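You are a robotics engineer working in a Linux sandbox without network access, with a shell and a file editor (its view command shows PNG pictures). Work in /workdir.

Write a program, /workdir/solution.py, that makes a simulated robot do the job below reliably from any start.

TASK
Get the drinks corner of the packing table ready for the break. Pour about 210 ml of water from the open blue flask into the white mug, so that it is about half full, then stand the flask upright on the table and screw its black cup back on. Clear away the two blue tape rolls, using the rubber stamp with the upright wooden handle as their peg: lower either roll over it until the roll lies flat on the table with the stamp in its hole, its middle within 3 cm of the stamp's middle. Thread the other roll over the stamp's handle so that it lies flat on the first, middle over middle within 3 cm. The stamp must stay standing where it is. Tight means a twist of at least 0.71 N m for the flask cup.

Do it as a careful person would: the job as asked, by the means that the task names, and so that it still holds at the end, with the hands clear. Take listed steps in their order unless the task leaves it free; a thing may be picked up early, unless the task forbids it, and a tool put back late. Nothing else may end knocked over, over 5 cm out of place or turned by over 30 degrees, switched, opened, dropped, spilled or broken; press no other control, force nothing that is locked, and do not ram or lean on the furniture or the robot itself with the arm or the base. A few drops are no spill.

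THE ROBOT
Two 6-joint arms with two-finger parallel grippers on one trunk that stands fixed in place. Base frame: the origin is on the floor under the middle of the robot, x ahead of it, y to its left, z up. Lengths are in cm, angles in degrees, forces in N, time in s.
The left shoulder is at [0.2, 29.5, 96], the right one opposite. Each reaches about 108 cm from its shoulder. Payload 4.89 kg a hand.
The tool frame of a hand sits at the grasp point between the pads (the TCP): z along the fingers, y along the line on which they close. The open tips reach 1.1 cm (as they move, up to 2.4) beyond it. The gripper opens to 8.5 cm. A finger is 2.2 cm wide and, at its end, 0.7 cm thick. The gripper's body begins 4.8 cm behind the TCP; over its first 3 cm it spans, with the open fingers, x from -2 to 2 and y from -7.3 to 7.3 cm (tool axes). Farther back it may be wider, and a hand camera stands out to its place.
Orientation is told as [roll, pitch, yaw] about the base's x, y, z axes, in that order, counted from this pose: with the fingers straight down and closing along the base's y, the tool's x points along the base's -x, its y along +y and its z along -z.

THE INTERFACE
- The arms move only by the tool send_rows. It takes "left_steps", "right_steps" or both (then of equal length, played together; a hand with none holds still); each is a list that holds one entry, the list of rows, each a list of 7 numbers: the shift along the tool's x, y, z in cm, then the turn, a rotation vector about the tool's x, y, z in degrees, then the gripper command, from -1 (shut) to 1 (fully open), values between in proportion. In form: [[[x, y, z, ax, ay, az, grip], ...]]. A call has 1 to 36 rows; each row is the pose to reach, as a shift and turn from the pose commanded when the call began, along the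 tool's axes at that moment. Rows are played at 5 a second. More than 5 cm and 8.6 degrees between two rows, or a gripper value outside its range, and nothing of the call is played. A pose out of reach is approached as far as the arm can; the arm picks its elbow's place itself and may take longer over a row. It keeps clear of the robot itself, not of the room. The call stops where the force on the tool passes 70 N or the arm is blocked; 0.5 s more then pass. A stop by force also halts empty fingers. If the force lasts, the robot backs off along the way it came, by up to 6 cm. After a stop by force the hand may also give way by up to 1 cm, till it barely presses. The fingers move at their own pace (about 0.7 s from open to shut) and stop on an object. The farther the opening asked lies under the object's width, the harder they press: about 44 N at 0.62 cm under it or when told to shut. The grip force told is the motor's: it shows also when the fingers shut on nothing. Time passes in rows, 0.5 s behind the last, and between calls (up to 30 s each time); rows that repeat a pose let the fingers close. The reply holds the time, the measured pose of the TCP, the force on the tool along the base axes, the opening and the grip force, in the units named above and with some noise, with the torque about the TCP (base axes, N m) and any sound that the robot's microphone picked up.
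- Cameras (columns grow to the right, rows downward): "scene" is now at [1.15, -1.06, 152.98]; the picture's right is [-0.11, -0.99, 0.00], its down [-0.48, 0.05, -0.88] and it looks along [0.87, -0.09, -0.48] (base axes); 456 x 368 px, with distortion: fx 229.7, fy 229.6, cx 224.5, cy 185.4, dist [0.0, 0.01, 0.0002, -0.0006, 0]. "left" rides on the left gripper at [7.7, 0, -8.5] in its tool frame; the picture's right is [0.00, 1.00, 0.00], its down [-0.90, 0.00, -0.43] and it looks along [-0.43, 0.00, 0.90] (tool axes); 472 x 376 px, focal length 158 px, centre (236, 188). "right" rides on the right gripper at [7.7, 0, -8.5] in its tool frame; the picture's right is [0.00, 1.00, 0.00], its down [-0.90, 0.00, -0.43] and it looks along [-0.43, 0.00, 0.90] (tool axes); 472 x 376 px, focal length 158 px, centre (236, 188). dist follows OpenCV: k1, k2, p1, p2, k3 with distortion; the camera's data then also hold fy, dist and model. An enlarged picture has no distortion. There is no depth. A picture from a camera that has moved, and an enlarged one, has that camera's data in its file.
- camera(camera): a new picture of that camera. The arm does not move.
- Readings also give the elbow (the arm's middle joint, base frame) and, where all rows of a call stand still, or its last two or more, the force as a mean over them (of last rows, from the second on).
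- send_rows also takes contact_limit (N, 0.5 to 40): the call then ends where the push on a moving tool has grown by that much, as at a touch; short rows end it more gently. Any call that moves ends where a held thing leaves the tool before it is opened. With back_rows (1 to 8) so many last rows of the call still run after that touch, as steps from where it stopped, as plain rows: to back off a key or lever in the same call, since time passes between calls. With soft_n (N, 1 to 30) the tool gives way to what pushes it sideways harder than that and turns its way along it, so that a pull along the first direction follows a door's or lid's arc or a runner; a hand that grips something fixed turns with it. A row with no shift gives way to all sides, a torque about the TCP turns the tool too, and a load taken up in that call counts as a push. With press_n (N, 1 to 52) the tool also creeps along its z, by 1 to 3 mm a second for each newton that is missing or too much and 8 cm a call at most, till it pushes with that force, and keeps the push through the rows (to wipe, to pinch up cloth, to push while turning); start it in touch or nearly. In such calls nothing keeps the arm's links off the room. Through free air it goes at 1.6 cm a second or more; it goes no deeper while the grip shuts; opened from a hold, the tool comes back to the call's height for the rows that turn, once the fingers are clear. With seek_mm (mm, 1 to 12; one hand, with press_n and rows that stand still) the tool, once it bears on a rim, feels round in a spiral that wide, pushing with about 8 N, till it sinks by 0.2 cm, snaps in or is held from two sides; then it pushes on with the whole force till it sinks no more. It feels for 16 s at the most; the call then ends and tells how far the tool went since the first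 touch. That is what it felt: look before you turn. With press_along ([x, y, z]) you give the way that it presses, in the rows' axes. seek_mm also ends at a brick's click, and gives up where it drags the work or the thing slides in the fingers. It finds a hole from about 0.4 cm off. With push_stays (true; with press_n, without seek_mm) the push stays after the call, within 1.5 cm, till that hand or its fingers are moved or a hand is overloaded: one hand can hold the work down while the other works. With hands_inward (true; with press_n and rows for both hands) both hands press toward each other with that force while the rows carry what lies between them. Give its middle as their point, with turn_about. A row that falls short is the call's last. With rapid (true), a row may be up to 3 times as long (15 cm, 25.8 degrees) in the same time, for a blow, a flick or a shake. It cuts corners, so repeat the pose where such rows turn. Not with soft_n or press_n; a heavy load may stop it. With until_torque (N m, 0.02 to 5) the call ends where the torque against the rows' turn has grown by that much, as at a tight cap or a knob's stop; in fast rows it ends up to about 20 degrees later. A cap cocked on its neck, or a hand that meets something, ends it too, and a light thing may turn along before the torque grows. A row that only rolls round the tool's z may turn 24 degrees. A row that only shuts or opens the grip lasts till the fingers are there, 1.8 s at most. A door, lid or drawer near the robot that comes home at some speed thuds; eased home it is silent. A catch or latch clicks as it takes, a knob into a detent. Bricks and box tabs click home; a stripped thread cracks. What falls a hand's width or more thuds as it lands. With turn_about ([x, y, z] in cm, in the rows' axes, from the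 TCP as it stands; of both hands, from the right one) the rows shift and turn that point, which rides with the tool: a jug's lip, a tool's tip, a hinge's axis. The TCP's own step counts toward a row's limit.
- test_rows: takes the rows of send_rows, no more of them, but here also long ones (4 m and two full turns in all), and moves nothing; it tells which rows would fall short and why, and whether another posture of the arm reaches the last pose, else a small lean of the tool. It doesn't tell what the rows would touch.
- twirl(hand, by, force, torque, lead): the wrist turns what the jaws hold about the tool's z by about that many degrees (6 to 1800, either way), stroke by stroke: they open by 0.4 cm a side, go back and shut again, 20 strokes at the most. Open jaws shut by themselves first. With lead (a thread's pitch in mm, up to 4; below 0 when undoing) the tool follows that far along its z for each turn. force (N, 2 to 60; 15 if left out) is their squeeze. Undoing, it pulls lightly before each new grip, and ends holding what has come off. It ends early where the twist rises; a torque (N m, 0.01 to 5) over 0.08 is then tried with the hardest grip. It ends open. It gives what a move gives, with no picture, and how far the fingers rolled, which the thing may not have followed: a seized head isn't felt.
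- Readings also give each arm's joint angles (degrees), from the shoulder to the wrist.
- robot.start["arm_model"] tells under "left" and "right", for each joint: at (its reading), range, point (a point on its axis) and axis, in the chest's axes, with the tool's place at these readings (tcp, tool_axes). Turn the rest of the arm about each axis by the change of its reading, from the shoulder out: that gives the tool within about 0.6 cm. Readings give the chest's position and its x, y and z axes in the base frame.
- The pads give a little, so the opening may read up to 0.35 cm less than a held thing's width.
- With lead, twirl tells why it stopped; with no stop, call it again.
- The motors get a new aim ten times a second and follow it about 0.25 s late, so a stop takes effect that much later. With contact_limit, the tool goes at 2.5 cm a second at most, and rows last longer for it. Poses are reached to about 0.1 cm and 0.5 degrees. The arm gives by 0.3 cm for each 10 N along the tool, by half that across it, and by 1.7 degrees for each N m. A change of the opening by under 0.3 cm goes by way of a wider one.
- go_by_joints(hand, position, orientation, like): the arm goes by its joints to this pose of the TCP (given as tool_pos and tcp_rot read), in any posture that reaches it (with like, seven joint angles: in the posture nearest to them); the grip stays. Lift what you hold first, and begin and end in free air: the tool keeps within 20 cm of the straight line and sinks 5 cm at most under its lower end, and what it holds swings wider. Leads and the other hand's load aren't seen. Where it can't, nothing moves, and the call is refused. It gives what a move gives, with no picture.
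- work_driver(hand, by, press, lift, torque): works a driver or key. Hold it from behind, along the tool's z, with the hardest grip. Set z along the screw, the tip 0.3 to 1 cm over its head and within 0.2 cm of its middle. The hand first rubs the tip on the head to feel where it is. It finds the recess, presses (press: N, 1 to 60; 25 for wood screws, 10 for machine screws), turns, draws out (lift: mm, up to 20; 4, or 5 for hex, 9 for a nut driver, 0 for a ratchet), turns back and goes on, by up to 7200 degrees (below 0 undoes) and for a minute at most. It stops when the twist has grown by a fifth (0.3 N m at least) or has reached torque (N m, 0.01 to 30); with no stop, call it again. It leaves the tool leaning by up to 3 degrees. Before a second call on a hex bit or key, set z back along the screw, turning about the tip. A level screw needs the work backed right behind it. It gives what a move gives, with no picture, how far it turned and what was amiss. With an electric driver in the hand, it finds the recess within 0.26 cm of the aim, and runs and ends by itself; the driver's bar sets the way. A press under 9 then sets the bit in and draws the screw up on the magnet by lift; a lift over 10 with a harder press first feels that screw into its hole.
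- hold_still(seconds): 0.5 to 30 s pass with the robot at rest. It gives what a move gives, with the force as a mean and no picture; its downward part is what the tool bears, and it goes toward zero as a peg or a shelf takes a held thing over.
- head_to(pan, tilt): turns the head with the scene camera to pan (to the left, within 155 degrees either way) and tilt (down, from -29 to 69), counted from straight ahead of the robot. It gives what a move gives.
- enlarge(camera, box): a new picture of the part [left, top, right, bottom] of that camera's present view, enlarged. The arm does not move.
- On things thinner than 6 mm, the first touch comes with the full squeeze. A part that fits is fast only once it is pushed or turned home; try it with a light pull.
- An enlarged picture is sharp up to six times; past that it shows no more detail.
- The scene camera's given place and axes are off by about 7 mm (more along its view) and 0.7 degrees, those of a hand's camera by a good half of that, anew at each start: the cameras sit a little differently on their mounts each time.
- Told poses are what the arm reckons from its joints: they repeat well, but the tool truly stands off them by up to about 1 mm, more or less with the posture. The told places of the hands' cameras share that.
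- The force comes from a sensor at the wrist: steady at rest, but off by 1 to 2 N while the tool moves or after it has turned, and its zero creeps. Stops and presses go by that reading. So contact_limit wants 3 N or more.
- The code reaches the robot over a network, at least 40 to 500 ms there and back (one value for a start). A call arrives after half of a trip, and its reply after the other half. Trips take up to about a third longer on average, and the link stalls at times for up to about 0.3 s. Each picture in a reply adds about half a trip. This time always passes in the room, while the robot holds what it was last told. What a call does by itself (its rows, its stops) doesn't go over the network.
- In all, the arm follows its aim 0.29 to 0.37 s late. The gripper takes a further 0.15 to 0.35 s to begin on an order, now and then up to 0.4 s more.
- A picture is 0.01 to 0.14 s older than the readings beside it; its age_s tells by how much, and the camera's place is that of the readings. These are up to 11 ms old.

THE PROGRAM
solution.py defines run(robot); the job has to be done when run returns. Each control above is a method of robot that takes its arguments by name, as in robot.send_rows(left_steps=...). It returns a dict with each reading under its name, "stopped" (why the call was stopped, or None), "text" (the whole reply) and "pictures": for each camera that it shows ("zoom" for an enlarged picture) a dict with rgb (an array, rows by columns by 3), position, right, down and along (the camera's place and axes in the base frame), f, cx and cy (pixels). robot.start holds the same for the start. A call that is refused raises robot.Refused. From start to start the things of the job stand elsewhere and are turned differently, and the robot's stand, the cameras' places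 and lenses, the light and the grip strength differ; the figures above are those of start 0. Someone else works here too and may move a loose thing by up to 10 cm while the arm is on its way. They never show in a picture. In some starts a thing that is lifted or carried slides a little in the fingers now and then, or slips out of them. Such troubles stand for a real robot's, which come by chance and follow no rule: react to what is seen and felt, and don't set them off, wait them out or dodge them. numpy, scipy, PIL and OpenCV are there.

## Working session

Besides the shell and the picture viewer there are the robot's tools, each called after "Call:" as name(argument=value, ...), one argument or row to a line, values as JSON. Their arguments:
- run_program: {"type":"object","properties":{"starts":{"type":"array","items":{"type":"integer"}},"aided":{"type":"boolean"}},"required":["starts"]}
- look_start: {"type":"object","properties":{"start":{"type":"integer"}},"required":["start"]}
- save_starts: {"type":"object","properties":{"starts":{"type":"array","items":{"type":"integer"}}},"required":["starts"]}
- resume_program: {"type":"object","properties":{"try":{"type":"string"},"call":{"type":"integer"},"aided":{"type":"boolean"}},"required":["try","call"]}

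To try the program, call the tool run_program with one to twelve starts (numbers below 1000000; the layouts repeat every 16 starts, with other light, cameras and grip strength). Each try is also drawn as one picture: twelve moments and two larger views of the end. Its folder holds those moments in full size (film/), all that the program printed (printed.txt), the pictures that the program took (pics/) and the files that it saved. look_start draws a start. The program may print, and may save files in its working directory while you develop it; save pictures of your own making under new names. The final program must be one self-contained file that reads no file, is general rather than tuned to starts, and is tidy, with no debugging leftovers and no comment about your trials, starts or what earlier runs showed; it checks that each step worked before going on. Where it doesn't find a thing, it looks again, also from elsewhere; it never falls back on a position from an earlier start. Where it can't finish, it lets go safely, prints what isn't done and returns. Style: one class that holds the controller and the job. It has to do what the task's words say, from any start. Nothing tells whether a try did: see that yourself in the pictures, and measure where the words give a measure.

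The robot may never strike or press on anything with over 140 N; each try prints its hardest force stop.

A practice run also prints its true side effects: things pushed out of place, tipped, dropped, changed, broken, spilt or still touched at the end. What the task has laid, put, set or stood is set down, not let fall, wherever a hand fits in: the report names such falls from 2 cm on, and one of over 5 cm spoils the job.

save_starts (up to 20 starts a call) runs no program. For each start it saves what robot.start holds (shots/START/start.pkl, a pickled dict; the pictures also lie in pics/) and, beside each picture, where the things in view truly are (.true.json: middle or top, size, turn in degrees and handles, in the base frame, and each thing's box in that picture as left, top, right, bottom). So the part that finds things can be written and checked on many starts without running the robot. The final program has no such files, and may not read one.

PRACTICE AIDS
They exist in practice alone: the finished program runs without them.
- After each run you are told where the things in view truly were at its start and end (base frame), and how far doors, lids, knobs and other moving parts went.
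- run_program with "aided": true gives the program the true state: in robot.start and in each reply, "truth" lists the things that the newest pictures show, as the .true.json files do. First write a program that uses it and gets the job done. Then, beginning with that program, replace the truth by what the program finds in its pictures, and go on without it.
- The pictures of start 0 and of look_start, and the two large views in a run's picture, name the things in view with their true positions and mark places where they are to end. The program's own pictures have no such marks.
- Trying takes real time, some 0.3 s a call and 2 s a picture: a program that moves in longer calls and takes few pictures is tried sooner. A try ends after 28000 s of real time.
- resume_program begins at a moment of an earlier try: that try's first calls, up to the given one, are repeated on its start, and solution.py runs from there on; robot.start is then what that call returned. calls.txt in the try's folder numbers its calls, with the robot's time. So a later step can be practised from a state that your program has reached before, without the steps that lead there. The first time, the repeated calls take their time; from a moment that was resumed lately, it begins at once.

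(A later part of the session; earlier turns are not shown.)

```bash
cd /workdir; ls dev; cat dev/build.sh; cat dev/p1.py dev/p2.py
```

```text
__pycache__
build.sh
core.py
dbg.py
drops.py
ed.py
ends.py
lib0.py
mc.py
measure.py
mktruth.py
mont.py
nr.py
off.py
p1.py
p2.py
p3.py
p4.py
p5.py
p6.py
p7.py
show.py
slides.py
slips.py
sum.sh
t1.py
t2.py
t3.py
t4.py
t5.py
t6.py
t7.py
t8.py
tags.py
truth.json
v2_solution.py
water.py
wrapper.py
cd /workdir/dev; cat p[0-9].py > core.py; python3 -c "import core"
"""Pours water from the flask into the mug, closes the flask and stacks two tape rolls over the stamp.

Lengths are in cm and angles in degrees. A pose is a 4 x 4 matrix; that of a thing sits at the middle of its foot.
"""
import heapq
from functools import partial
from itertools import product
from types import SimpleNamespace

import cv2
import numpy as np
from numpy.linalg import inv, norm
from scipy import ndimage
from scipy.spatial.transform import Rotation

HANDS = ("left", "right")
ROLLS = ("roll 1", "roll 2")
THINGS = ("flask", "cup", "mug", "stamp") + ROLLS
UP = np.array([0.0, 0.0, 1.0])

# The robot.
UPPER_ARM, FOREARM, WRIST_INSET, WRIST_LINK, TOOL_LENGTH = 42.5, 39.2, 13.4, 10.0, 24.2
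HAND_CAMERA = np.array([7.7, 0.0, -8.5])
OPEN = 8.5

# The workplace: the part of the table that is searched, and the room left to what else stands there.
TABLE_HEIGHT = 90.0
AREA_X, AREA_Y = (48.0, 108.0), (-60.0, 60.0)
FREE_DEPTH = 41.0
CLUTTER_HEIGHT = 9.0
SIDE_LIMIT = 74.0

# The things: radius and height of the room each takes, and the mug's inside.
SIZE = {"flask": (3.8, 26.5), "cup": (3.7, 6.6), "mug": (7.4, 8.0), "stamp": (3.0, 7.9), "roll": (5.6, 2.5)}
GRIP_WIDTH = {"flask": 7.4, "cup": 7.25, "roll": 1.9}
FLASK_HEIGHT, LIP_RADIUS = 25.3, 2.6
CUP_SEAT, CUP_LEAD = 19.9, 0.35
MUG_BORE, MUG_FLOOR = 4.0, 0.3
ROLL_HEIGHT = 2.5

# How far a fit may shift and turn a thing from its guess, along and about the thing's own axes.
STANDING = (5.0, 5.0, 0.02, 0.01, 0.01, 20.0)
UNCALIBRATED = (5.0, 5.0, 1.0, 0.5, 0.5, 20.0)
LOOSE = (1.0, 1.0, 1.0, 8.0, 8.0, 0.01)
UNTILTED = (1.0, 1.0, 1.0, 0.01, 0.01, 0.01)

# The job.
WATER_ML, AFTERFLOW_ML, ML_PER_NEWTON = 210.0, 6.0, 102.0
TIGHT_NM = 0.71
FLASK_GRIP, SIDE_TILT = 11.5, 62.0
CUP_GRIP, CUP_HOVER = 4.8, 8.0
ROLL_TILT, ROLL_OPENING, ROLL_RELEASE, ROLL_HOVER = 45.0, 4.2, 2.8, 12.0
LIFT = 4.5
LEAST_ROOM = 0.2
MOVED = 1.2
ATTEMPTS = 12


def frame(shift=(0, 0, 0), turn=(0, 0, 0)):
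    """The pose with this position and rotation vector."""
    pose = np.eye(4)
    pose[:3, :3] = cv2.Rodrigues(np.radians(np.asarray(turn, float)))[0]
    pose[:3, 3] = shift
    return pose


def turn_of(pose):
    return Rotation.from_matrix(pose[:3, :3]).as_rotvec(degrees=True)


def lean_of(pose):
    return np.degrees(np.arccos(np.clip(pose[2, 2], -1, 1)))


def carried(pose, points):
    return np.asarray(points) @ pose[:3, :3].T + pose[:3, 3]


def apart(one, other):
    return norm(one[:3, 3] - other[:3, 3])


def bearing(vector):
    return np.degrees(np.arctan2(vector[1], vector[0]))


def heading(azimuth, elevation=0.0):
    a, e = np.radians([azimuth, elevation])
    return np.array([np.cos(a) * np.cos(e), np.sin(a) * np.cos(e), np.sin(e)])


def hand_pose(position, azimuth, tilt=0.0, roll=0.0):
    """A tool pose whose fingers are tilted from straight down toward the azimuth."""
    return frame(position, UP * azimuth) @ frame(turn=(0, 180 - tilt, 0)) @ frame(turn=UP * roll)


def lathe(*profile, count=72):
    """Points on the rings of a profile of (height, radius) pairs."""
    angle = np.linspace(0, 2 * np.pi, count, endpoint=False)
    return np.vstack([np.c_[r * np.cos(angle), r * np.sin(angle), np.full(count, z)] for z, r in profile])


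# How each thing looks: its colour and its convex parts, as a solid, a hole or a thin line of that colour.
SOLID, HOLE, LINE = 1, -1, 0
STAMP_BLOCK = np.vstack([lathe((0.42, 0.2), (1.8, 0.2), count=12) + (x, y, 0)
                         for x, y in product((-2.55, 2.55), (-1.16, 1.16))])
LOOKS = {
    "flask": ("blue", [(lathe((1.3, 3.67), (19.2, 3.67)), SOLID), (lathe((19.0, 2.64), (25.2, 2.64)), SOLID)]),
    "cup": ("black", [(lathe((0.0, 3.7), (1.7, 3.6), (6.0, 3.37), (6.3, 3.17), (6.6, 2.75)), SOLID)]),
    "mug": ("navy", [(lathe((7.8, 4.35)), LINE)]),
    "stamp": ("wood", [(STAMP_BLOCK, SOLID), (lathe((3.8, 0.76), (6.6, 1.55), (7.7, 1.14)), SOLID)]),
    "roll": ("blue", [(lathe((0.0, 5.55), (2.5, 5.55)), SOLID), (lathe((2.5, 4.15)), HOLE)]),
}


def kind_of(name):
    return name.split()[0]


def leeway_of(name):
    """How freely a thing off the table is fitted; the cup's outline is too round to tell its lean."""
    return UNTILTED if name == "cup" else LOOSE


class DrinksCorner:
    """The controller and the job. A step that cannot be done raises RuntimeError."""

    def __init__(self, robot):
        self.robot = robot
        self.state = robot.start
        chest = np.array(self.state["chest position"])
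        self.base = {hand: chest + self.state["arm_model"][hand]["point"][0] for hand in HANDS}
        self.opening = {hand: OPEN for hand in HANDS}
        self.mount = {camera: np.eye(4) for camera in HANDS + ("scene",)}
        self.table = TABLE_HEIGHT
        self.front = AREA_X[0]
        self.right_end = 0.0
        self.clutter = None
        self.things = {}
        self.unseen = set(THINGS)
        self.held = {}
        self.way_out = {}
        self.seats = {}
        self.settled = set()
        self.water = 0.0
        self.poured = False
        self.twist = 0.0

    # ---------------------------------------------------------------- the arms and the room they need

    def tool(self, hand):
        pose = frame(self.state[hand + "_tool_pos"])
        turn = Rotation.from_euler("xyz", self.state[hand + "_tcp_rot"], degrees=True)
        pose[:3, :3] = turn.as_matrix() @ np.diag([-1.0, 1.0, -1.0])
        return pose

    def home(self, hand):
        """A resting pose out of the head's view of the table."""
        return hand_pose(self.base[hand] + (29, 8 * np.sign(self.base[hand][1]), 34), 0)

    def arm_balls(self, hand, poses):
        """Which tool poses the arm reaches with room to spare, and balls (x, y, z, radius) covering it in each."""
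        base, inward = self.base[hand], -np.sign(self.base[hand][1])
        tool_x, tool_z = poses[:, :3, 0], poses[:, :3, 2]
        wrist = poses[:, :3, 3] - TOOL_LENGTH * tool_z - base
        radius = np.maximum(norm(wrist[:, :2], axis=1), WRIST_INSET)
        azimuth = np.arctan2(wrist[:, 1], wrist[:, 0]) - inward * np.arcsin(WRIST_INSET / radius)
        ahead = np.c_[np.cos(azimuth), np.sin(azimuth), np.zeros(len(poses))]
        side = np.cross(UP, ahead)
        link = np.cross(tool_z, side)
        wrist_bend = norm(link, axis=1)
        link /= wrist_bend[:, None] + 1e-9
        knee = wrist - WRIST_LINK * link
        end = knee - inward * WRIST_INSET * side
        span = norm(end, axis=1)
        rise = np.arctan2(end[:, 2], (end * ahead).sum(1))
        rise += np.arccos(np.clip((UPPER_ARM ** 2 + span ** 2 - FOREARM ** 2) / (2 * UPPER_ARM * span), -1, 1))
        elbow = UPPER_ARM * (np.cos(rise)[:, None] * ahead + np.sin(rise)[:, None] * UP)
        reached = ((span < UPPER_ARM + FOREARM - 1.2) & ((end * ahead).sum(1) > 8) & (span > 20)
                   & (wrist_bend > 0.4) & ((tool_x * link).sum(1) < np.cos(np.radians(10)))
                   & ((link * ahead).sum(1) > -0.2))
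        joints = [(wrist - 5 * link, 4.4), (knee - 1.5 * link, 5.4), (elbow + inward * 7 * side, 6.5),
                  (elbow + inward * 14 * side, 7.5)]
        joints += [(knee + share * (end - knee), 4.8) for share in (0.35, 0.7, 1.05)]
        joints += [(end + share * (elbow - end), 4.6 + 1.8 * share) for share in np.linspace(0.14, 1, 7)]
        return reached, np.stack([np.c_[base + at, np.full(len(poses), r)] for at, r in joints], axis=1)

    @staticmethod
    def hand_balls(opening, load):
        """Balls covering the gripper, its camera and its load, in the tool frame."""
        half = opening / 2
        tip = np.sqrt(5.75 ** 2 - (half - 0.57) ** 2) - 3.3
        balls = [(0, 0, z, 4.4) for z in (-10, -13.5, -17, -21)]
        balls += [(0, 0, -25.5, 5.4), (8.3, 0, -9.8, 2.2), (5.5, 0, -10, 1.5)]
        for side in (-1, 1):
            balls += [(0, side * (half + 0.2), tip - 1.0, 1.1), (0, side * (half + 0.5), tip - 2.8, 1.3),
                      (0, side * (half + 1.6), tip - 4.8, 1.8), (0, side * (half / 2 + 3.6), -5.4, 1.8),
                      (0, side * 5.2, -7.8, 1.9)]
        if load:
            cover = {"flask": [(0, 0, z, 4.0) for z in (3, 6.5, 10, 13.5, 17)] + [(0, 0, 23, 3.1)],
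                     "cup": [(0, 0, 3.3, 4.3)],
                     "roll": [(*at, 1.6) for at in lathe((1.25, 4.3), count=10)]}[kind_of(load.name)]
            balls += [(*carried(load.pose, ball[:3]), ball[3]) for ball in cover]
        return np.array(balls)

    def body(self, hand, poses, opening=None, load=None):
        """Which poses can be taken, and the balls of arm, hand and load in each; grip and load default to now."""
        poses = np.asarray(poses)
        reached, arm = self.arm_balls(hand, poses)
        over_table = arm[..., 0] + arm[..., 3] > self.front - 2
        reached &= ~(over_table & (arm[..., 2] - arm[..., 3] < self.table + 1.5)).any(1)
        local = self.hand_balls(opening or self.state[hand + "_opening"], load or self.held.get(hand))
        balls = np.tile(local, (len(poses), 1, 1))
        balls[..., :3] = np.einsum("nij,mj->nmi", poses[:, :3, :3], local[:, :3]) + poses[:, None, :3, 3]
        return reached, np.concatenate([arm, balls], axis=1)

    def other_arm(self, hand):
        other = HANDS[hand == "left"]
        return self.body(other, [self.tool(other)])[1][0]

    @staticmethod
    def gap_to_block(balls, beside, top):
        above = balls[..., 2] - top
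        outside = np.hypot(np.maximum(beside, 0), np.maximum(above, 0))
        return outside + np.minimum(np.maximum(beside, above), 0) - balls[..., 3]

    def gap_to_thing(self, balls, name, pose):
        radius, height = SIZE[kind_of(name)]
        middle = carried(pose, UP * height / 2)
        return self.gap_to_block(balls, norm(balls[..., :2] - middle[:2], axis=-1) - radius, middle[2] + height / 2)

    def gap_to_things(self, balls, ignore=()):
        skipped = set(ignore) | {load.name for load in self.held.values()}
        gaps = [self.gap_to_thing(balls, name, pose) for name, pose in self.things.items() if name not in skipped]
        return np.min(gaps + [np.full(balls.shape[:-1], 99.0)], axis=0)

    def gap_to_room(self, balls):
        """The gap to the side wall, the tall things along the back of the table and the clutter on it."""
        back = max([self.front + FREE_DEPTH] + [pose[0, 3] + 8 for pose in self.things.values()])
        behind = np.maximum(back - balls[..., 0], self.table + 14 - balls[..., 2])
        gap = np.minimum(behind, SIDE_LIMIT + balls[..., 1]) - balls[..., 3]
        if self.clutter is None:
            return gap
        cells = [balls[..., 0] - AREA_X[0], balls[..., 1] - AREA_Y[0]]
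        beside = ndimage.map_coordinates(self.clutter, cells, order=1, mode="nearest")
        return np.minimum(gap, self.gap_to_block(balls, beside, self.table + CLUTTER_HEIGHT))

    @staticmethod
    def gap_to_balls(balls, others):
        at, to = balls[..., :3], others[:, :3]
        squares = (at ** 2).sum(-1)[..., None] + (to ** 2).sum(-1) - 2 * at @ to.T
        return (np.sqrt(np.abs(squares)) - others[:, 3]).min(-1) - balls[..., 3]

    def clearance(self, hand, poses, ignore=(), others=None, **grip):
        """The least gap round the arm in each pose; far below zero for a pose out of reach."""
        reached, balls = self.body(hand, poses, **grip)
        gap = np.minimum(self.gap_to_things(balls, ignore), self.gap_to_room(balls))
        if others is not None:
            gap = np.minimum(gap, self.gap_to_balls(balls, others) - 1)
        return np.where(reached, gap.min(1), -99.0)

    @staticmethod
    def sight_lines(eye, points):
        """Balls of no size strung from each point toward the eye."""
        share = np.linspace(0, 1, 40)[:, None] ** 2
        along = points[..., None, :] + share * (eye - points)[..., None, :]
        return np.concatenate([along, np.zeros_like(along[..., :1])], axis=-1)

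    # ---------------------------------------------------------------- moving

    @staticmethod
    def line(start, goal, step=4.0, swing=7.5):
        """Rows from start to goal that set off and arrive gently."""
        shift, turn = goal[:3, 3] - start[:3, 3], turn_of(inv(start) @ goal)
        length = max(norm(shift) / step, norm(turn) / swing)
        pace = np.r_[0.25, 0.6, np.ones(int(np.ceil(length - 1.7))), 0.6, 0.25] if length > 0.7 else np.ones(2)
        return [frame(shift * share) @ start @ frame(turn=turn * share) for share in np.cumsum(pace) / pace.sum()]

    def play(self, hand, poses, **options):
        """Takes the tool through the poses; returns why it stopped early, or None."""
        grip = 2 * self.opening[hand] / OPEN - 1
        for first in range(0, len(poses), 36):
            steps = inv(self.tool(hand)) @ np.array(poses[first:first + 36])
            rows = [np.r_[step[:3, 3], turn_of(step), grip].tolist() for step in steps]
            self.state = self.robot.send_rows(**{hand + "_steps": [rows]}, **options)
            if self.state["stopped"]:
                return self.state["stopped"]
        return None

    def move(self, hand, goal, step=2.0, **options):
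        return self.play(hand, self.line(self.tool(hand), goal, step, 5.0), **options)

    def set_grip(self, hand, opening):
        """Opens or shuts the fingers and returns the width that they come to."""
        self.opening[hand] = opening
        self.play(hand, [self.tool(hand)] * 3)
        return self.state[hand + "_opening"]

    def waypoints(self, hand, start, goal, load):
        """Poses that a way may lead through: raised, drawn back, and with a load also off to the sides."""
        halfway = frame((goal[:3, 3] - start[:3, 3]) / 2) @ start @ frame(turn=turn_of(inv(start) @ goal) / 2)
        poses = [] if load else [self.home(hand)]
        for pose in (start, halfway, goal):
            outward = bearing(pose[:3, 3] - self.base[hand])
            shifts = [UP * rise - back * heading(outward) for rise, back in product((0, 7, 14, 24, 34), (0, 10, 24))]
            if not load:
                lookout = self.base[hand] + 52 * heading(outward) + 34 * UP
                poses += [hand_pose(lookout, outward, 15, roll) for roll in (-90, 0, 90)]
            elif pose is not start:
                shifts += [14 * heading(azimuth) + UP * (level - pose[2, 3])
                           for azimuth, level in product(range(0, 360, 45), (start[2, 3], goal[2, 3]))]
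            poses += [frame(shift) @ pose for shift in shifts if pose[2, 3] + shift[2] < self.table + 62]
        return poses

    def hazard(self, start, goal, load):
        """The extra cost of carrying a load along a line: it is best kept low and over bare table."""
        feet = np.linspace((start @ load.pose)[:3, 3], (goal @ load.pose)[:3, 3], 12)
        below = np.array([(x, y, self.table, SIZE[kind_of(load.name)][0] + 2) for x, y, _ in feet])
        gap = np.min([self.gap_to_things(below, [load.name]), self.gap_to_room(below),
                      below[:, 0] - below[:, 3] - self.front, below[:, 1] - below[:, 3] - self.right_end], axis=0)
        return norm(feet[-1] - feet[0]) * np.mean(3 * (gap < 0) + 0.15 * (feet[:, 2] - self.table))

    def route(self, hand, start, goal, load=None, margin=3.0):
        """Rows along the cheapest way that keeps the margin from everything, except near its ends; or None."""
        nodes = [start, goal] + self.waypoints(hand, start, goal, load)
        room = partial(self.clearance, hand, ignore=[load and load.name], others=self.other_arm(hand), load=load)
        ends = room([start, goal])

        def free(one, other):
            poses = np.array(self.line(nodes[one], nodes[other], 2.0, 5.0))
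            from_ends = norm(poses[:, None, :3, 3] - np.array([start[:3, 3], goal[:3, 3]]), axis=2)
            eased = np.where(ends > -50, ends - 0.4 + 0.15 * from_ends, np.where(from_ends < 4, ends, margin))
            return (room(poses) >= np.minimum(eased.min(1), margin)).all()

        def effort(one, other):
            return apart(nodes[one], nodes[other]) + 12 * norm(nodes[one][:3, :3] - nodes[other][:3, :3])

        queue, seen = [(0.0, 0.0, [0])], set()
        while queue:
            _, cost, chain = heapq.heappop(queue)
            last = chain[-1]
            if last in seen or (len(chain) > 1 and not free(*chain[-2:])):
                continue
            if last == 1:
                step = 3.0 if load else 4.2
                return [pose for a, b in zip(chain, chain[1:]) for pose in self.line(nodes[a], nodes[b], step)]
            seen.add(last)
            for node in set(range(len(nodes))) - seen:
                so_far = cost + 5 + effort(last, node) + (self.hazard(nodes[last], nodes[node], load) if load else 0)
                heapq.heappush(queue, (so_far + effort(node, 1), so_far, chain + [node]))
        return None

    def travel(self, hand, goal):
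        start, load = self.tool(hand), self.held.get(hand)
        if apart(start, goal) < 0.5 and norm(turn_of(inv(start) @ goal)) < 2:
            return
        rows = self.route(hand, start, goal, load) or self.route(hand, start, goal, load, margin=1.0)
        if rows is None:
            raise RuntimeError(f"the {hand} arm finds no clear way")
        stopped = self.play(hand, rows)
        if stopped or apart(self.tool(hand), goal) > 2:
            raise RuntimeError(f"the {hand} arm did not get through ({stopped or 'it fell short'})")

    def park(self, hand):
        self.travel(hand, self.home(hand))

    def rest(self, seconds=0.5):
        self.state = self.robot.hold_still(seconds=seconds)
```

```bash
cd /workdir; cat dev/p5.py dev/p6.py
```

```text
    # ---------------------------------------------------------------- choosing grips and places

    def room_along(self, hand, poses, offsets, **options):
        """For each pose, the least clearance over its copies shifted by the offsets."""
        shifted = np.repeat(np.array(poses)[:, None], len(offsets), axis=1)
        shifted[..., :3, 3] += np.array(offsets)
        return self.clearance(hand, shifted.reshape(-1, 4, 4), **options).reshape(len(poses), -1).min(1)

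    @staticmethod
    def drawn_back(grip, distance):
        """A side grip's pose, this far before the flask."""
        return frame(-distance * heading(bearing(grip[:, 2]))) @ grip

    def side_stages(self, grip):
        return [self.drawn_back(grip, distance) for distance in (10, 7.5, 5, 2.5, 0, 0)]

    @staticmethod
    def top_stages(grip):
        return [frame(rise * UP) @ grip for rise in (9, 4, 0)]

    def flask_grip(self, hand, foot, heights=(FLASK_GRIP,), ignore=("flask",), others=None):
        """The roomiest grip round the body of the flask standing at foot, as (room, tool pose)."""
        outward = bearing(foot - self.base[hand])
        choices = list(product(range(-60, 61, 12), heights))
        grips = [hand_pose(foot + height * UP, outward + swing, SIDE_TILT) for swing, height in choices]
        ways = [self.drawn_back(grip, distance) for grip in grips for distance in (0, 5, 10)]
        room = self.clearance(hand, ways, ignore, others, opening=OPEN).reshape(-1, 3).min(1)
        best = np.argmax(np.minimum(room, 3.5) - [0.01 * abs(swing) + 0.3 * height for swing, height in choices])
        return room[best], grips[best]

    def top_grip(self, hand, foot, rise, **options):
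        """The roomiest grip from above on the cup at foot, with a way in from rise above it, as (room, tool pose)."""
        outward = bearing(foot - self.base[hand])
        swings = np.arange(-90, 91, 30)
        grips = [hand_pose(foot + CUP_GRIP * UP, outward + swing) for swing in swings]
        room = self.room_along(hand, grips, [0 * UP, rise * UP], opening=OPEN, **options)
        best = np.argmax(np.minimum(room, 4.0) - 0.005 * abs(swings))
        return room[best], grips[best]

    def roll_plans(self, name, level):
        """Ways to take a roll by its wall and lay it round the stamp, the best first.

        The hand leans along the wall, so that its knuckles pass beside the stamp's knob, and the inner finger
        comes to lie along the stamp's long side.
        """
        roll, stamp = self.things[name], self.things["stamp"]
        plans = []
        for hand, side in product(HANDS, (-1, 1)):
            grip = hand_pose((-0.8, 4.5 * side, 3.2), 0, ROLL_TILT)
            load = SimpleNamespace(name=name, pose=inv(grip))
            outward = bearing(roll[:3, 3] - self.base[hand])
            swings, skews = np.arange(-72, 73, 8), np.tile(np.arange(-24, 25, 8), 2)
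            yaws = skews + np.repeat([0, 180], len(skews) // 2)
            picks = [frame(roll[:3, 3], UP * (outward + swing)) @ grip for swing in swings]
            seats = [stamp @ frame(turn=UP * yaw) @ frame((-0.2, 0.25 * side, ROLL_HEIGHT * level)) for yaw in yaws]
            lays = [seat @ grip for seat in seats]
            passed = ["stamp", "cup", name] + [other for other in ROLLS if level]
            pick_room = self.room_along(hand, picks, np.outer((0, 4, 9), UP), ignore=["cup", name],
                                        opening=ROLL_OPENING)
            lay_room = self.room_along(hand, lays, np.outer((0, 5, ROLL_HOVER - ROLL_HEIGHT * level), UP),
                                       ignore=passed, opening=ROLL_RELEASE, load=load)
            room = np.minimum(pick_room[:, None], lay_room)
            merit = np.minimum(room, 3.5) - 0.008 * abs(swings)[:, None] - 0.03 * abs(skews)
            pick, lay = np.unravel_index(merit.argmax(), merit.shape)
            if room[pick, lay] >= LEAST_ROOM:
                plans.append(SimpleNamespace(name=name, hand=hand, load=load, grip=picks[pick], seat=seats[lay],
                                             lay=lays[lay], room=room[pick, lay], merit=merit[pick, lay]))
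        return sorted(plans, key=lambda plan: -plan.merit)

    def roll_plan(self, level):
        """The best plan with clear ways for the next roll, or None. The roll nearer to the stamp goes first."""
        for name in sorted(set(ROLLS) - self.settled, key=lambda name: apart(self.things[name], self.things["stamp"])):
            for plan in self.roll_plans(name, level):
                over_stamp = frame((ROLL_HOVER - ROLL_HEIGHT * level) * UP) @ plan.lay
                if (self.route(plan.hand, self.tool(plan.hand), self.top_stages(plan.grip)[0])
                        and self.route(plan.hand, frame(LIFT * UP) @ plan.grip, over_stamp, plan.load)):
                    return plan
        return None

    def closing_plan(self):
        """Which hand turns the cup and which one holds the flask, their grips and their least room; or None."""
        foot, plans = self.things["flask"][:3, 3], []
        for turner, holder in (HANDS[::-1], HANDS):
            plan = SimpleNamespace(turner=turner, holder=holder)
            plan.room, plan.turn = self.top_grip(turner, foot + CUP_SEAT * UP, CUP_HOVER, ignore=["flask", "cup"])
            if plan.room > 0 and "cup" in self.things:
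                room, plan.pick = self.top_grip(turner, self.things["cup"][:3, 3], 9, ignore=["cup"])
                plan.room = min(plan.room, room)
            if plan.room > 0:
                room, plan.hold = self.flask_grip(holder, foot, (FLASK_GRIP, FLASK_GRIP + 3), ["flask", "cup"],
                                                  others=self.body(turner, [plan.turn], OPEN)[1][0])
                plan.room = min(plan.room, room)
            if plan.room >= LEAST_ROOM:
                plans.append(plan)
        return max(plans, key=lambda plan: min(plan.room, 3.0), default=None)

    def room_to_close(self, spot):
        """The least room for closing the flask, should it come to stand a little off this spot."""
        plans = []
        for azimuth in range(0, 360, 90):
            self.things["flask"] = frame(0.8 * heading(azimuth)) @ spot
            plans.append(self.closing_plan())
        return min(plan.room if plan else 0.0 for plan in plans)

    def flask_spot(self, hand):
        """A place for the held flask where it can be closed and is out of the rolls' way."""
        load = self.held.pop(hand)
        waiting = [name for name in ROLLS if {name, "stamp"} <= set(self.things) and name not in self.settled]
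        self.things.pop("flask", None)
        sweeps = [[(plan.room, self.body(plan.hand, [plan.grip, plan.lay])[1])
                   for plan in self.roll_plans(name, 1)] for name in waiting]
        ys = [pose[1, 3] for pose in self.things.values()] + [self.right_end + 12]
        spots = []
        for x, y in product(self.front + np.arange(7, 32, 3.5), np.arange(min(ys), max(ys), 3.5)):
            spot = frame((x, y, self.table))
            ball = np.array([[x, y, self.table, SIZE["flask"][0]]])
            free = min(self.gap_to_things(ball)[0], self.gap_to_room(ball)[0])
            aside = min([max(min(3 * room, self.gap_to_thing(balls, "flask", spot).min()) for room, balls in plans)
                         for plans in sweeps if plans] + [10.0])
            from_edges = min(x - self.front, 12) + min(y - self.right_end, 20)
            if free > 2.5:
                spots.append((min(aside, 10) + 0.6 * min(free, 9) + 0.2 * from_edges, spot))
        options = []
        for merit, spot in sorted(spots, key=lambda entry: -entry[0]):
            room, grip = self.flask_grip(hand, spot[:3, 3])
            if room > 0.5 and "cup" in self.things:
                room = min(room, self.room_to_close(spot))
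            if room > 0.5:
                options.append((merit + 3 * min(room, 3), spot @ frame(turn=UP * bearing(grip[:, 2]))))
            if len(options) == 12:
                break
        self.held[hand], self.things["flask"] = load, load.origin
        return max(options, key=lambda option: option[0])[1] if options else self.spare_spot(hand)

    def spare_spot(self, hand):
        """A free place for the held thing, at or near the one that it came from."""
        load = self.held[hand]
        shifts = np.array(list(product(range(-9, 10, 3), range(-9, 10, 3), [0])))
        shifts = shifts[(shifts[:, 0] >= 0) | (shifts[:, 0] + load.origin[0, 3] > self.front + 8)]
        room = self.clearance(hand, [self.holding_at(hand, frame(shift) @ load.origin) for shift in shifts])
        return frame(shifts[np.argmax(np.minimum(room, LEAST_ROOM) - 0.05 * norm(shifts, axis=1))]) @ load.origin

    def pouring_pose(self, way, tilt):
        """The right tool's pose with the flask tilted toward the mug; from 60 degrees on, its lip is over the mug."""
        angle = np.radians(tilt)
        foot_drop = FLASK_HEIGHT * np.cos(angle) + (SIZE["flask"][0] - LIP_RADIUS) * np.sin(angle)
        height = max(SIZE["mug"][1] + 3.0, foot_drop + np.interp(tilt, (0, 30, 60), (10, 9, 4.5)))
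        lip = np.array([-np.interp(tilt, (0, 60), (13, 1.6)), 0, height])
        spin = way.side * (90 - way.spin * np.sin(np.radians(min(1.25 * tilt, 90))))
        flask = (frame(self.things["mug"][:3, 3], UP * way.azimuth) @ frame(lip, (0, tilt, 0))
                 @ frame((-LIP_RADIUS, 0, -FLASK_HEIGHT), UP * spin))
        return flask @ inv(self.held["right"].pose)

    def pouring_way(self):
        """The direction of pouring that leaves most room round the arm and lets the head see into the mug."""
        mug, eye = self.things["mug"][:3, 3], self.eye(self.picture("scene"))[:3, 3]
        wall = np.array([mug + MUG_BORE * heading(bearing(mug - eye) + angle) + 4.5 * UP for angle in (-50, 0, 50)])
        ways = []
        for side, spin, azimuth in product((-1, 1), (12, 22, 32, 45), range(-170, -10, 8)):
            way = SimpleNamespace(side=side, spin=spin, azimuth=side * azimuth, tilt=0.0)
            poses = [self.pouring_pose(way, tilt) for tilt in (0, 25, 45, 60, 70, 78, 94, 87)]
            room = self.clearance("right", poses, ignore=["mug"]).min()
            if room > 0.6:
                sight = self.gap_to_balls(self.sight_lines(eye, wall), self.body("right", poses[-1:])[1][0]).min()
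                ways.append((min(room, 6.0) + 1.5 * min(sight, 2.0) - 0.04 * spin - 0.005 * abs(azimuth + 90), way))
        if not ways:
            raise RuntimeError("there is no room to pour")
        return max(ways, key=lambda entry: entry[0])[1]

    # ---------------------------------------------------------------- handling the things

    def check_place(self, name, *cameras):
        """Refines a thing's place with the first camera that sees it; it must not have been moved."""
        known, wides, found = self.things[name], [], None
        for camera in cameras:
            if not found:
                wides.append(self.picture(camera))
                found = self.confirm(name, wides[-1], known, least=0.4)
        for wide in wides:
            found = found or self.discover(name, wide)
        if not found:
            self.unseen.add(name)
            raise RuntimeError(f"the {kind_of(name)} is not to be seen in its place")
        self.note(name, self.upright(found.pose))
        if apart(found.pose, known) > MOVED:
            raise RuntimeError(f"the {kind_of(name)} is no longer where it was")

    def reach_for(self, hand, name, stages, opening):
        """Takes the open hand through the stages to a thing, with a look before each move, and grips it."""
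        planned = self.things[name][:3, 3]
        self.opening[hand] = opening
        self.travel(hand, stages[0])
        for stage in stages[1:]:
            self.check_place(name, hand, "scene")
            self.way_out[hand] = stages[0][:3, 3] - stage[:3, 3]
            if self.move(hand, frame(self.things[name][:3, 3] - planned) @ stage, contact_limit=6):
                raise RuntimeError(f"the hand touched something on its way to the {kind_of(name)}")
        if abs(self.set_grip(hand, 0) - GRIP_WIDTH[kind_of(name)]) > 0.6:
            self.set_grip(hand, opening)
            raise RuntimeError(f"the fingers missed the {kind_of(name)}")

    def take(self, hand, name, stages, opening):
        """Grips a thing, lifts it and makes sure that it has come along."""
        pose = inv(stages[-1]) @ frame(self.things[name][:3, 3], UP * bearing(-stages[-1][:, 0]))
        self.reach_for(hand, name, stages, opening)
        self.held[hand] = SimpleNamespace(name=name, pose=pose, origin=self.tool(hand) @ pose, opening=opening,
                                          sure=True)
        self.move(hand, frame(LIFT * UP) @ self.tool(hand), step=1.2)
        try:
            self.check_load(hand)
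        except RuntimeError:
            self.let_go(hand)
            raise

    def has_lost_load(self, hand):
        return self.state[hand + "_opening"] < 1.0

    def check_load(self, hand, tolerance=0.3):
        """Looks how the held thing sits in the fingers; True if it has slid by more than the tolerance."""
        load = self.held[hand]
        kind, wide = kind_of(load.name), self.picture(hand)
        expected = self.tool(hand) @ load.pose
        view = kind != "flask" and self.close_up(wide, carried(expected, UP * SIZE[kind][1] / 2), 7) or wide
        fits = [self.fit(view, kind, expected, leeway_of(kind), reach) for reach in (0.25, 0.6, 1.2, 2.4)]
        found = max(fits, key=lambda found: len(found.points) - 10 * min(apart(found.pose, expected), 1))
        foot_shown = kind != "flask" or (found.points[:, 2] < 1.31).sum() > 3
        if self.has_lost_load(hand) or found.support < 0.35 or not foot_shown:
            load.sure = False
            raise RuntimeError(f"the {kind} has slipped")
        ends = [0 * UP, SIZE[kind][1] * UP]
        slid = norm(carried(found.pose, ends) - carried(expected, ends), axis=1).max() > tolerance
        if slid:
            load.pose = inv(self.tool(hand)) @ found.pose
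        return slid

    def holding_at(self, hand, pose, rise=0.0):
        """The tool pose that brings the held thing this high above a pose."""
        return frame(rise * UP) @ pose @ inv(self.held[hand].pose)

    def lower_onto(self, hand, seat):
        """Lowers the held thing toward its seat until it is twice felt to bear; returns how high above that is."""
        touched = all(self.move(hand, self.holding_at(hand, seat, -1.5), step=0.25, contact_limit=4) for _ in range(2))
        if not touched or self.has_lost_load(hand):
            raise RuntimeError(f"the {kind_of(self.held[hand].name)} found nothing to bear on")
        return (self.tool(hand) @ self.held[hand].pose)[2, 3] - seat[2, 3]

    def release(self, hand, opening):
        """Opens the fingers and takes the hand clear of what it held."""
        load, tool = self.held.pop(hand), self.tool(hand)
        self.things[load.name] = self.upright(tool @ load.pose)
        self.unseen.add(load.name)
        self.way_out[hand] = -10 * heading(bearing(tool[:, 2])) if load.name == "flask" else 11 * UP
        self.set_grip(hand, opening)
        self.withdraw(hand)

    def withdraw(self, hand):
        self.move(hand, frame(self.way_out.pop(hand)) @ self.tool(hand), step=1.5)

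    def let_go(self, hand):
        """Lowers what is still in the fingers straight down until it bears, and releases it."""
        load = self.held[hand]
        if not self.has_lost_load(hand):
            self.lower_onto(hand, self.upright(self.tool(hand) @ load.pose))
        self.release(hand, load.opening)

    def set_down(self, hand):
        """Sets the held thing down on a free part of the table, from higher up if it may hang low in the fingers."""
        load = self.held[hand]
        self.review()
        spot = self.flask_spot(hand) if load.name == "flask" and self.poured else self.spare_spot(hand)
        rise = 3.0 if load.sure else max(7.0, SIZE[kind_of(load.name)][1] - FLASK_GRIP)
        self.travel(hand, self.holding_at(hand, spot, rise))
        if load.sure and self.check_load(hand):
            self.move(hand, self.holding_at(hand, spot, rise))
        if self.lower_onto(hand, spot) > rise - 1:
            load.sure = False
            raise RuntimeError(f"the {kind_of(load.name)} touched something above the table")
        self.release(hand, load.opening)
        self.check_place(load.name, hand, "scene")

    def clear_hands(self):
        """Sets down what is held and draws both arms back, the upper one first."""
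        for hand in sorted(HANDS, key=lambda hand: -self.tool(hand)[2, 3]):
            if hand in self.held and self.has_lost_load(hand):
                self.let_go(hand)
            elif hand in self.way_out and hand not in self.held:
                self.set_grip(hand, self.opening[hand] or OPEN)
                self.withdraw(hand)
        for hand in sorted(HANDS, key=lambda hand: (hand in self.held, self.tool(hand)[2, 3])):
            if hand in self.held:
                self.set_down(hand)
            self.park(hand)

    def take_flask(self, *hands):
        """Takes the flask with the first of the hands that has room to."""
        for hand in hands:
            room, grip = self.flask_grip(hand, self.things["flask"][:3, 3])
            if room >= LEAST_ROOM:
                return self.take(hand, "flask", self.side_stages(grip), OPEN)
        raise RuntimeError("there is no room to grip the flask")

    def with_room(self, planner):
        """The planner's plan. If it has none, the flask is first stood in a better place."""
        plan = planner()
        if not plan:
            self.take_flask("right", "left")
            self.clear_hands()
            plan = planner()
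        if not plan:
            raise RuntimeError("the arms have too little room")
        return plan

    def check_seated(self, name, hand):
        """Makes sure, with the hand's camera or else the head, that a thing lies level in its seat."""
        seen = self.is_seated(name, hand)
        self.clear_hands()
        if not (seen or self.is_seated(name, "scene")):
            raise RuntimeError(f"the {kind_of(name)} is not seen to sit right")

    # ---------------------------------------------------------------- the water

    def tilt_flask(self, way, goal):
        count = int(abs(goal - way.tilt) / 3.5) + 1
        shares = np.sin(np.linspace(0, np.pi / 2, count + 1)[1:]) ** 2
        poses = [self.pouring_pose(way, way.tilt + share * (goal - way.tilt)) for share in shares]
        stopped = self.play("right", self.line(self.tool("right"), poses[0])[:-1] + poses)
        way.tilt = lean_of(self.tool("right") @ self.held["right"].pose) if stopped else goal
        if stopped:
            raise RuntimeError(f"the flask could not be tilted ({stopped})")

    def mug_view(self):
        """The head's close look at the mug, which must still stand where the water is aimed."""
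        mug = self.things["mug"]
        found = self.fit(self.close_up(self.picture("scene"), carried(mug, 6 * UP), 6), "mug", mug, STANDING, 0.8)
        if found.support < 0.3 or apart(found.pose, mug) > 0.8:
            raise RuntimeError("the mug is no longer where it was")
        return found

    def fill_mug(self, way):
        """Tilts on little by little while the head watches the water rise; the weight lost is a second measure."""
        self.rest(3.0)
        unpoured = self.state["right_mean force"][2] - self.water / ML_PER_NEWTON
        goal = WATER_ML - AFTERFLOW_ML
        while self.water < goal - 6:
            if way.tilt > 100:
                raise RuntimeError("the flask has run dry")
            self.tilt_flask(way, way.tilt + (2.0 if way.tilt < 82 else np.clip((goal - self.water) / 55, 0.15, 1)))
            self.rest(3.0)
            mug = self.mug_view()
            weighed = ML_PER_NEWTON * (self.state["right_mean force"][2] - unpoured)
            self.water = self.water_in_mug(mug.view, mug.pose) or max(self.water, weighed - 50)
            self.check_load("right", 1.0)

    def pour(self):
        if self.poured:
            return
        self.find("flask", "mug")
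        self.take_flask("right")
        way = self.pouring_way()
        self.travel("right", self.pouring_pose(way, 0))
        self.check_load("right")
        self.check_place("mug", "scene")
        try:
            for tilt in (55, 74):
                self.tilt_flask(way, tilt)
                self.check_load("right", 0.6)
                self.mug_view()
            self.fill_mug(way)
            self.poured = True
        finally:
            if not self.has_lost_load("right"):
                self.tilt_flask(way, 0)
        mug = self.mug_view()
        self.water = self.water_in_mug(mug.view, mug.pose) or self.water
```

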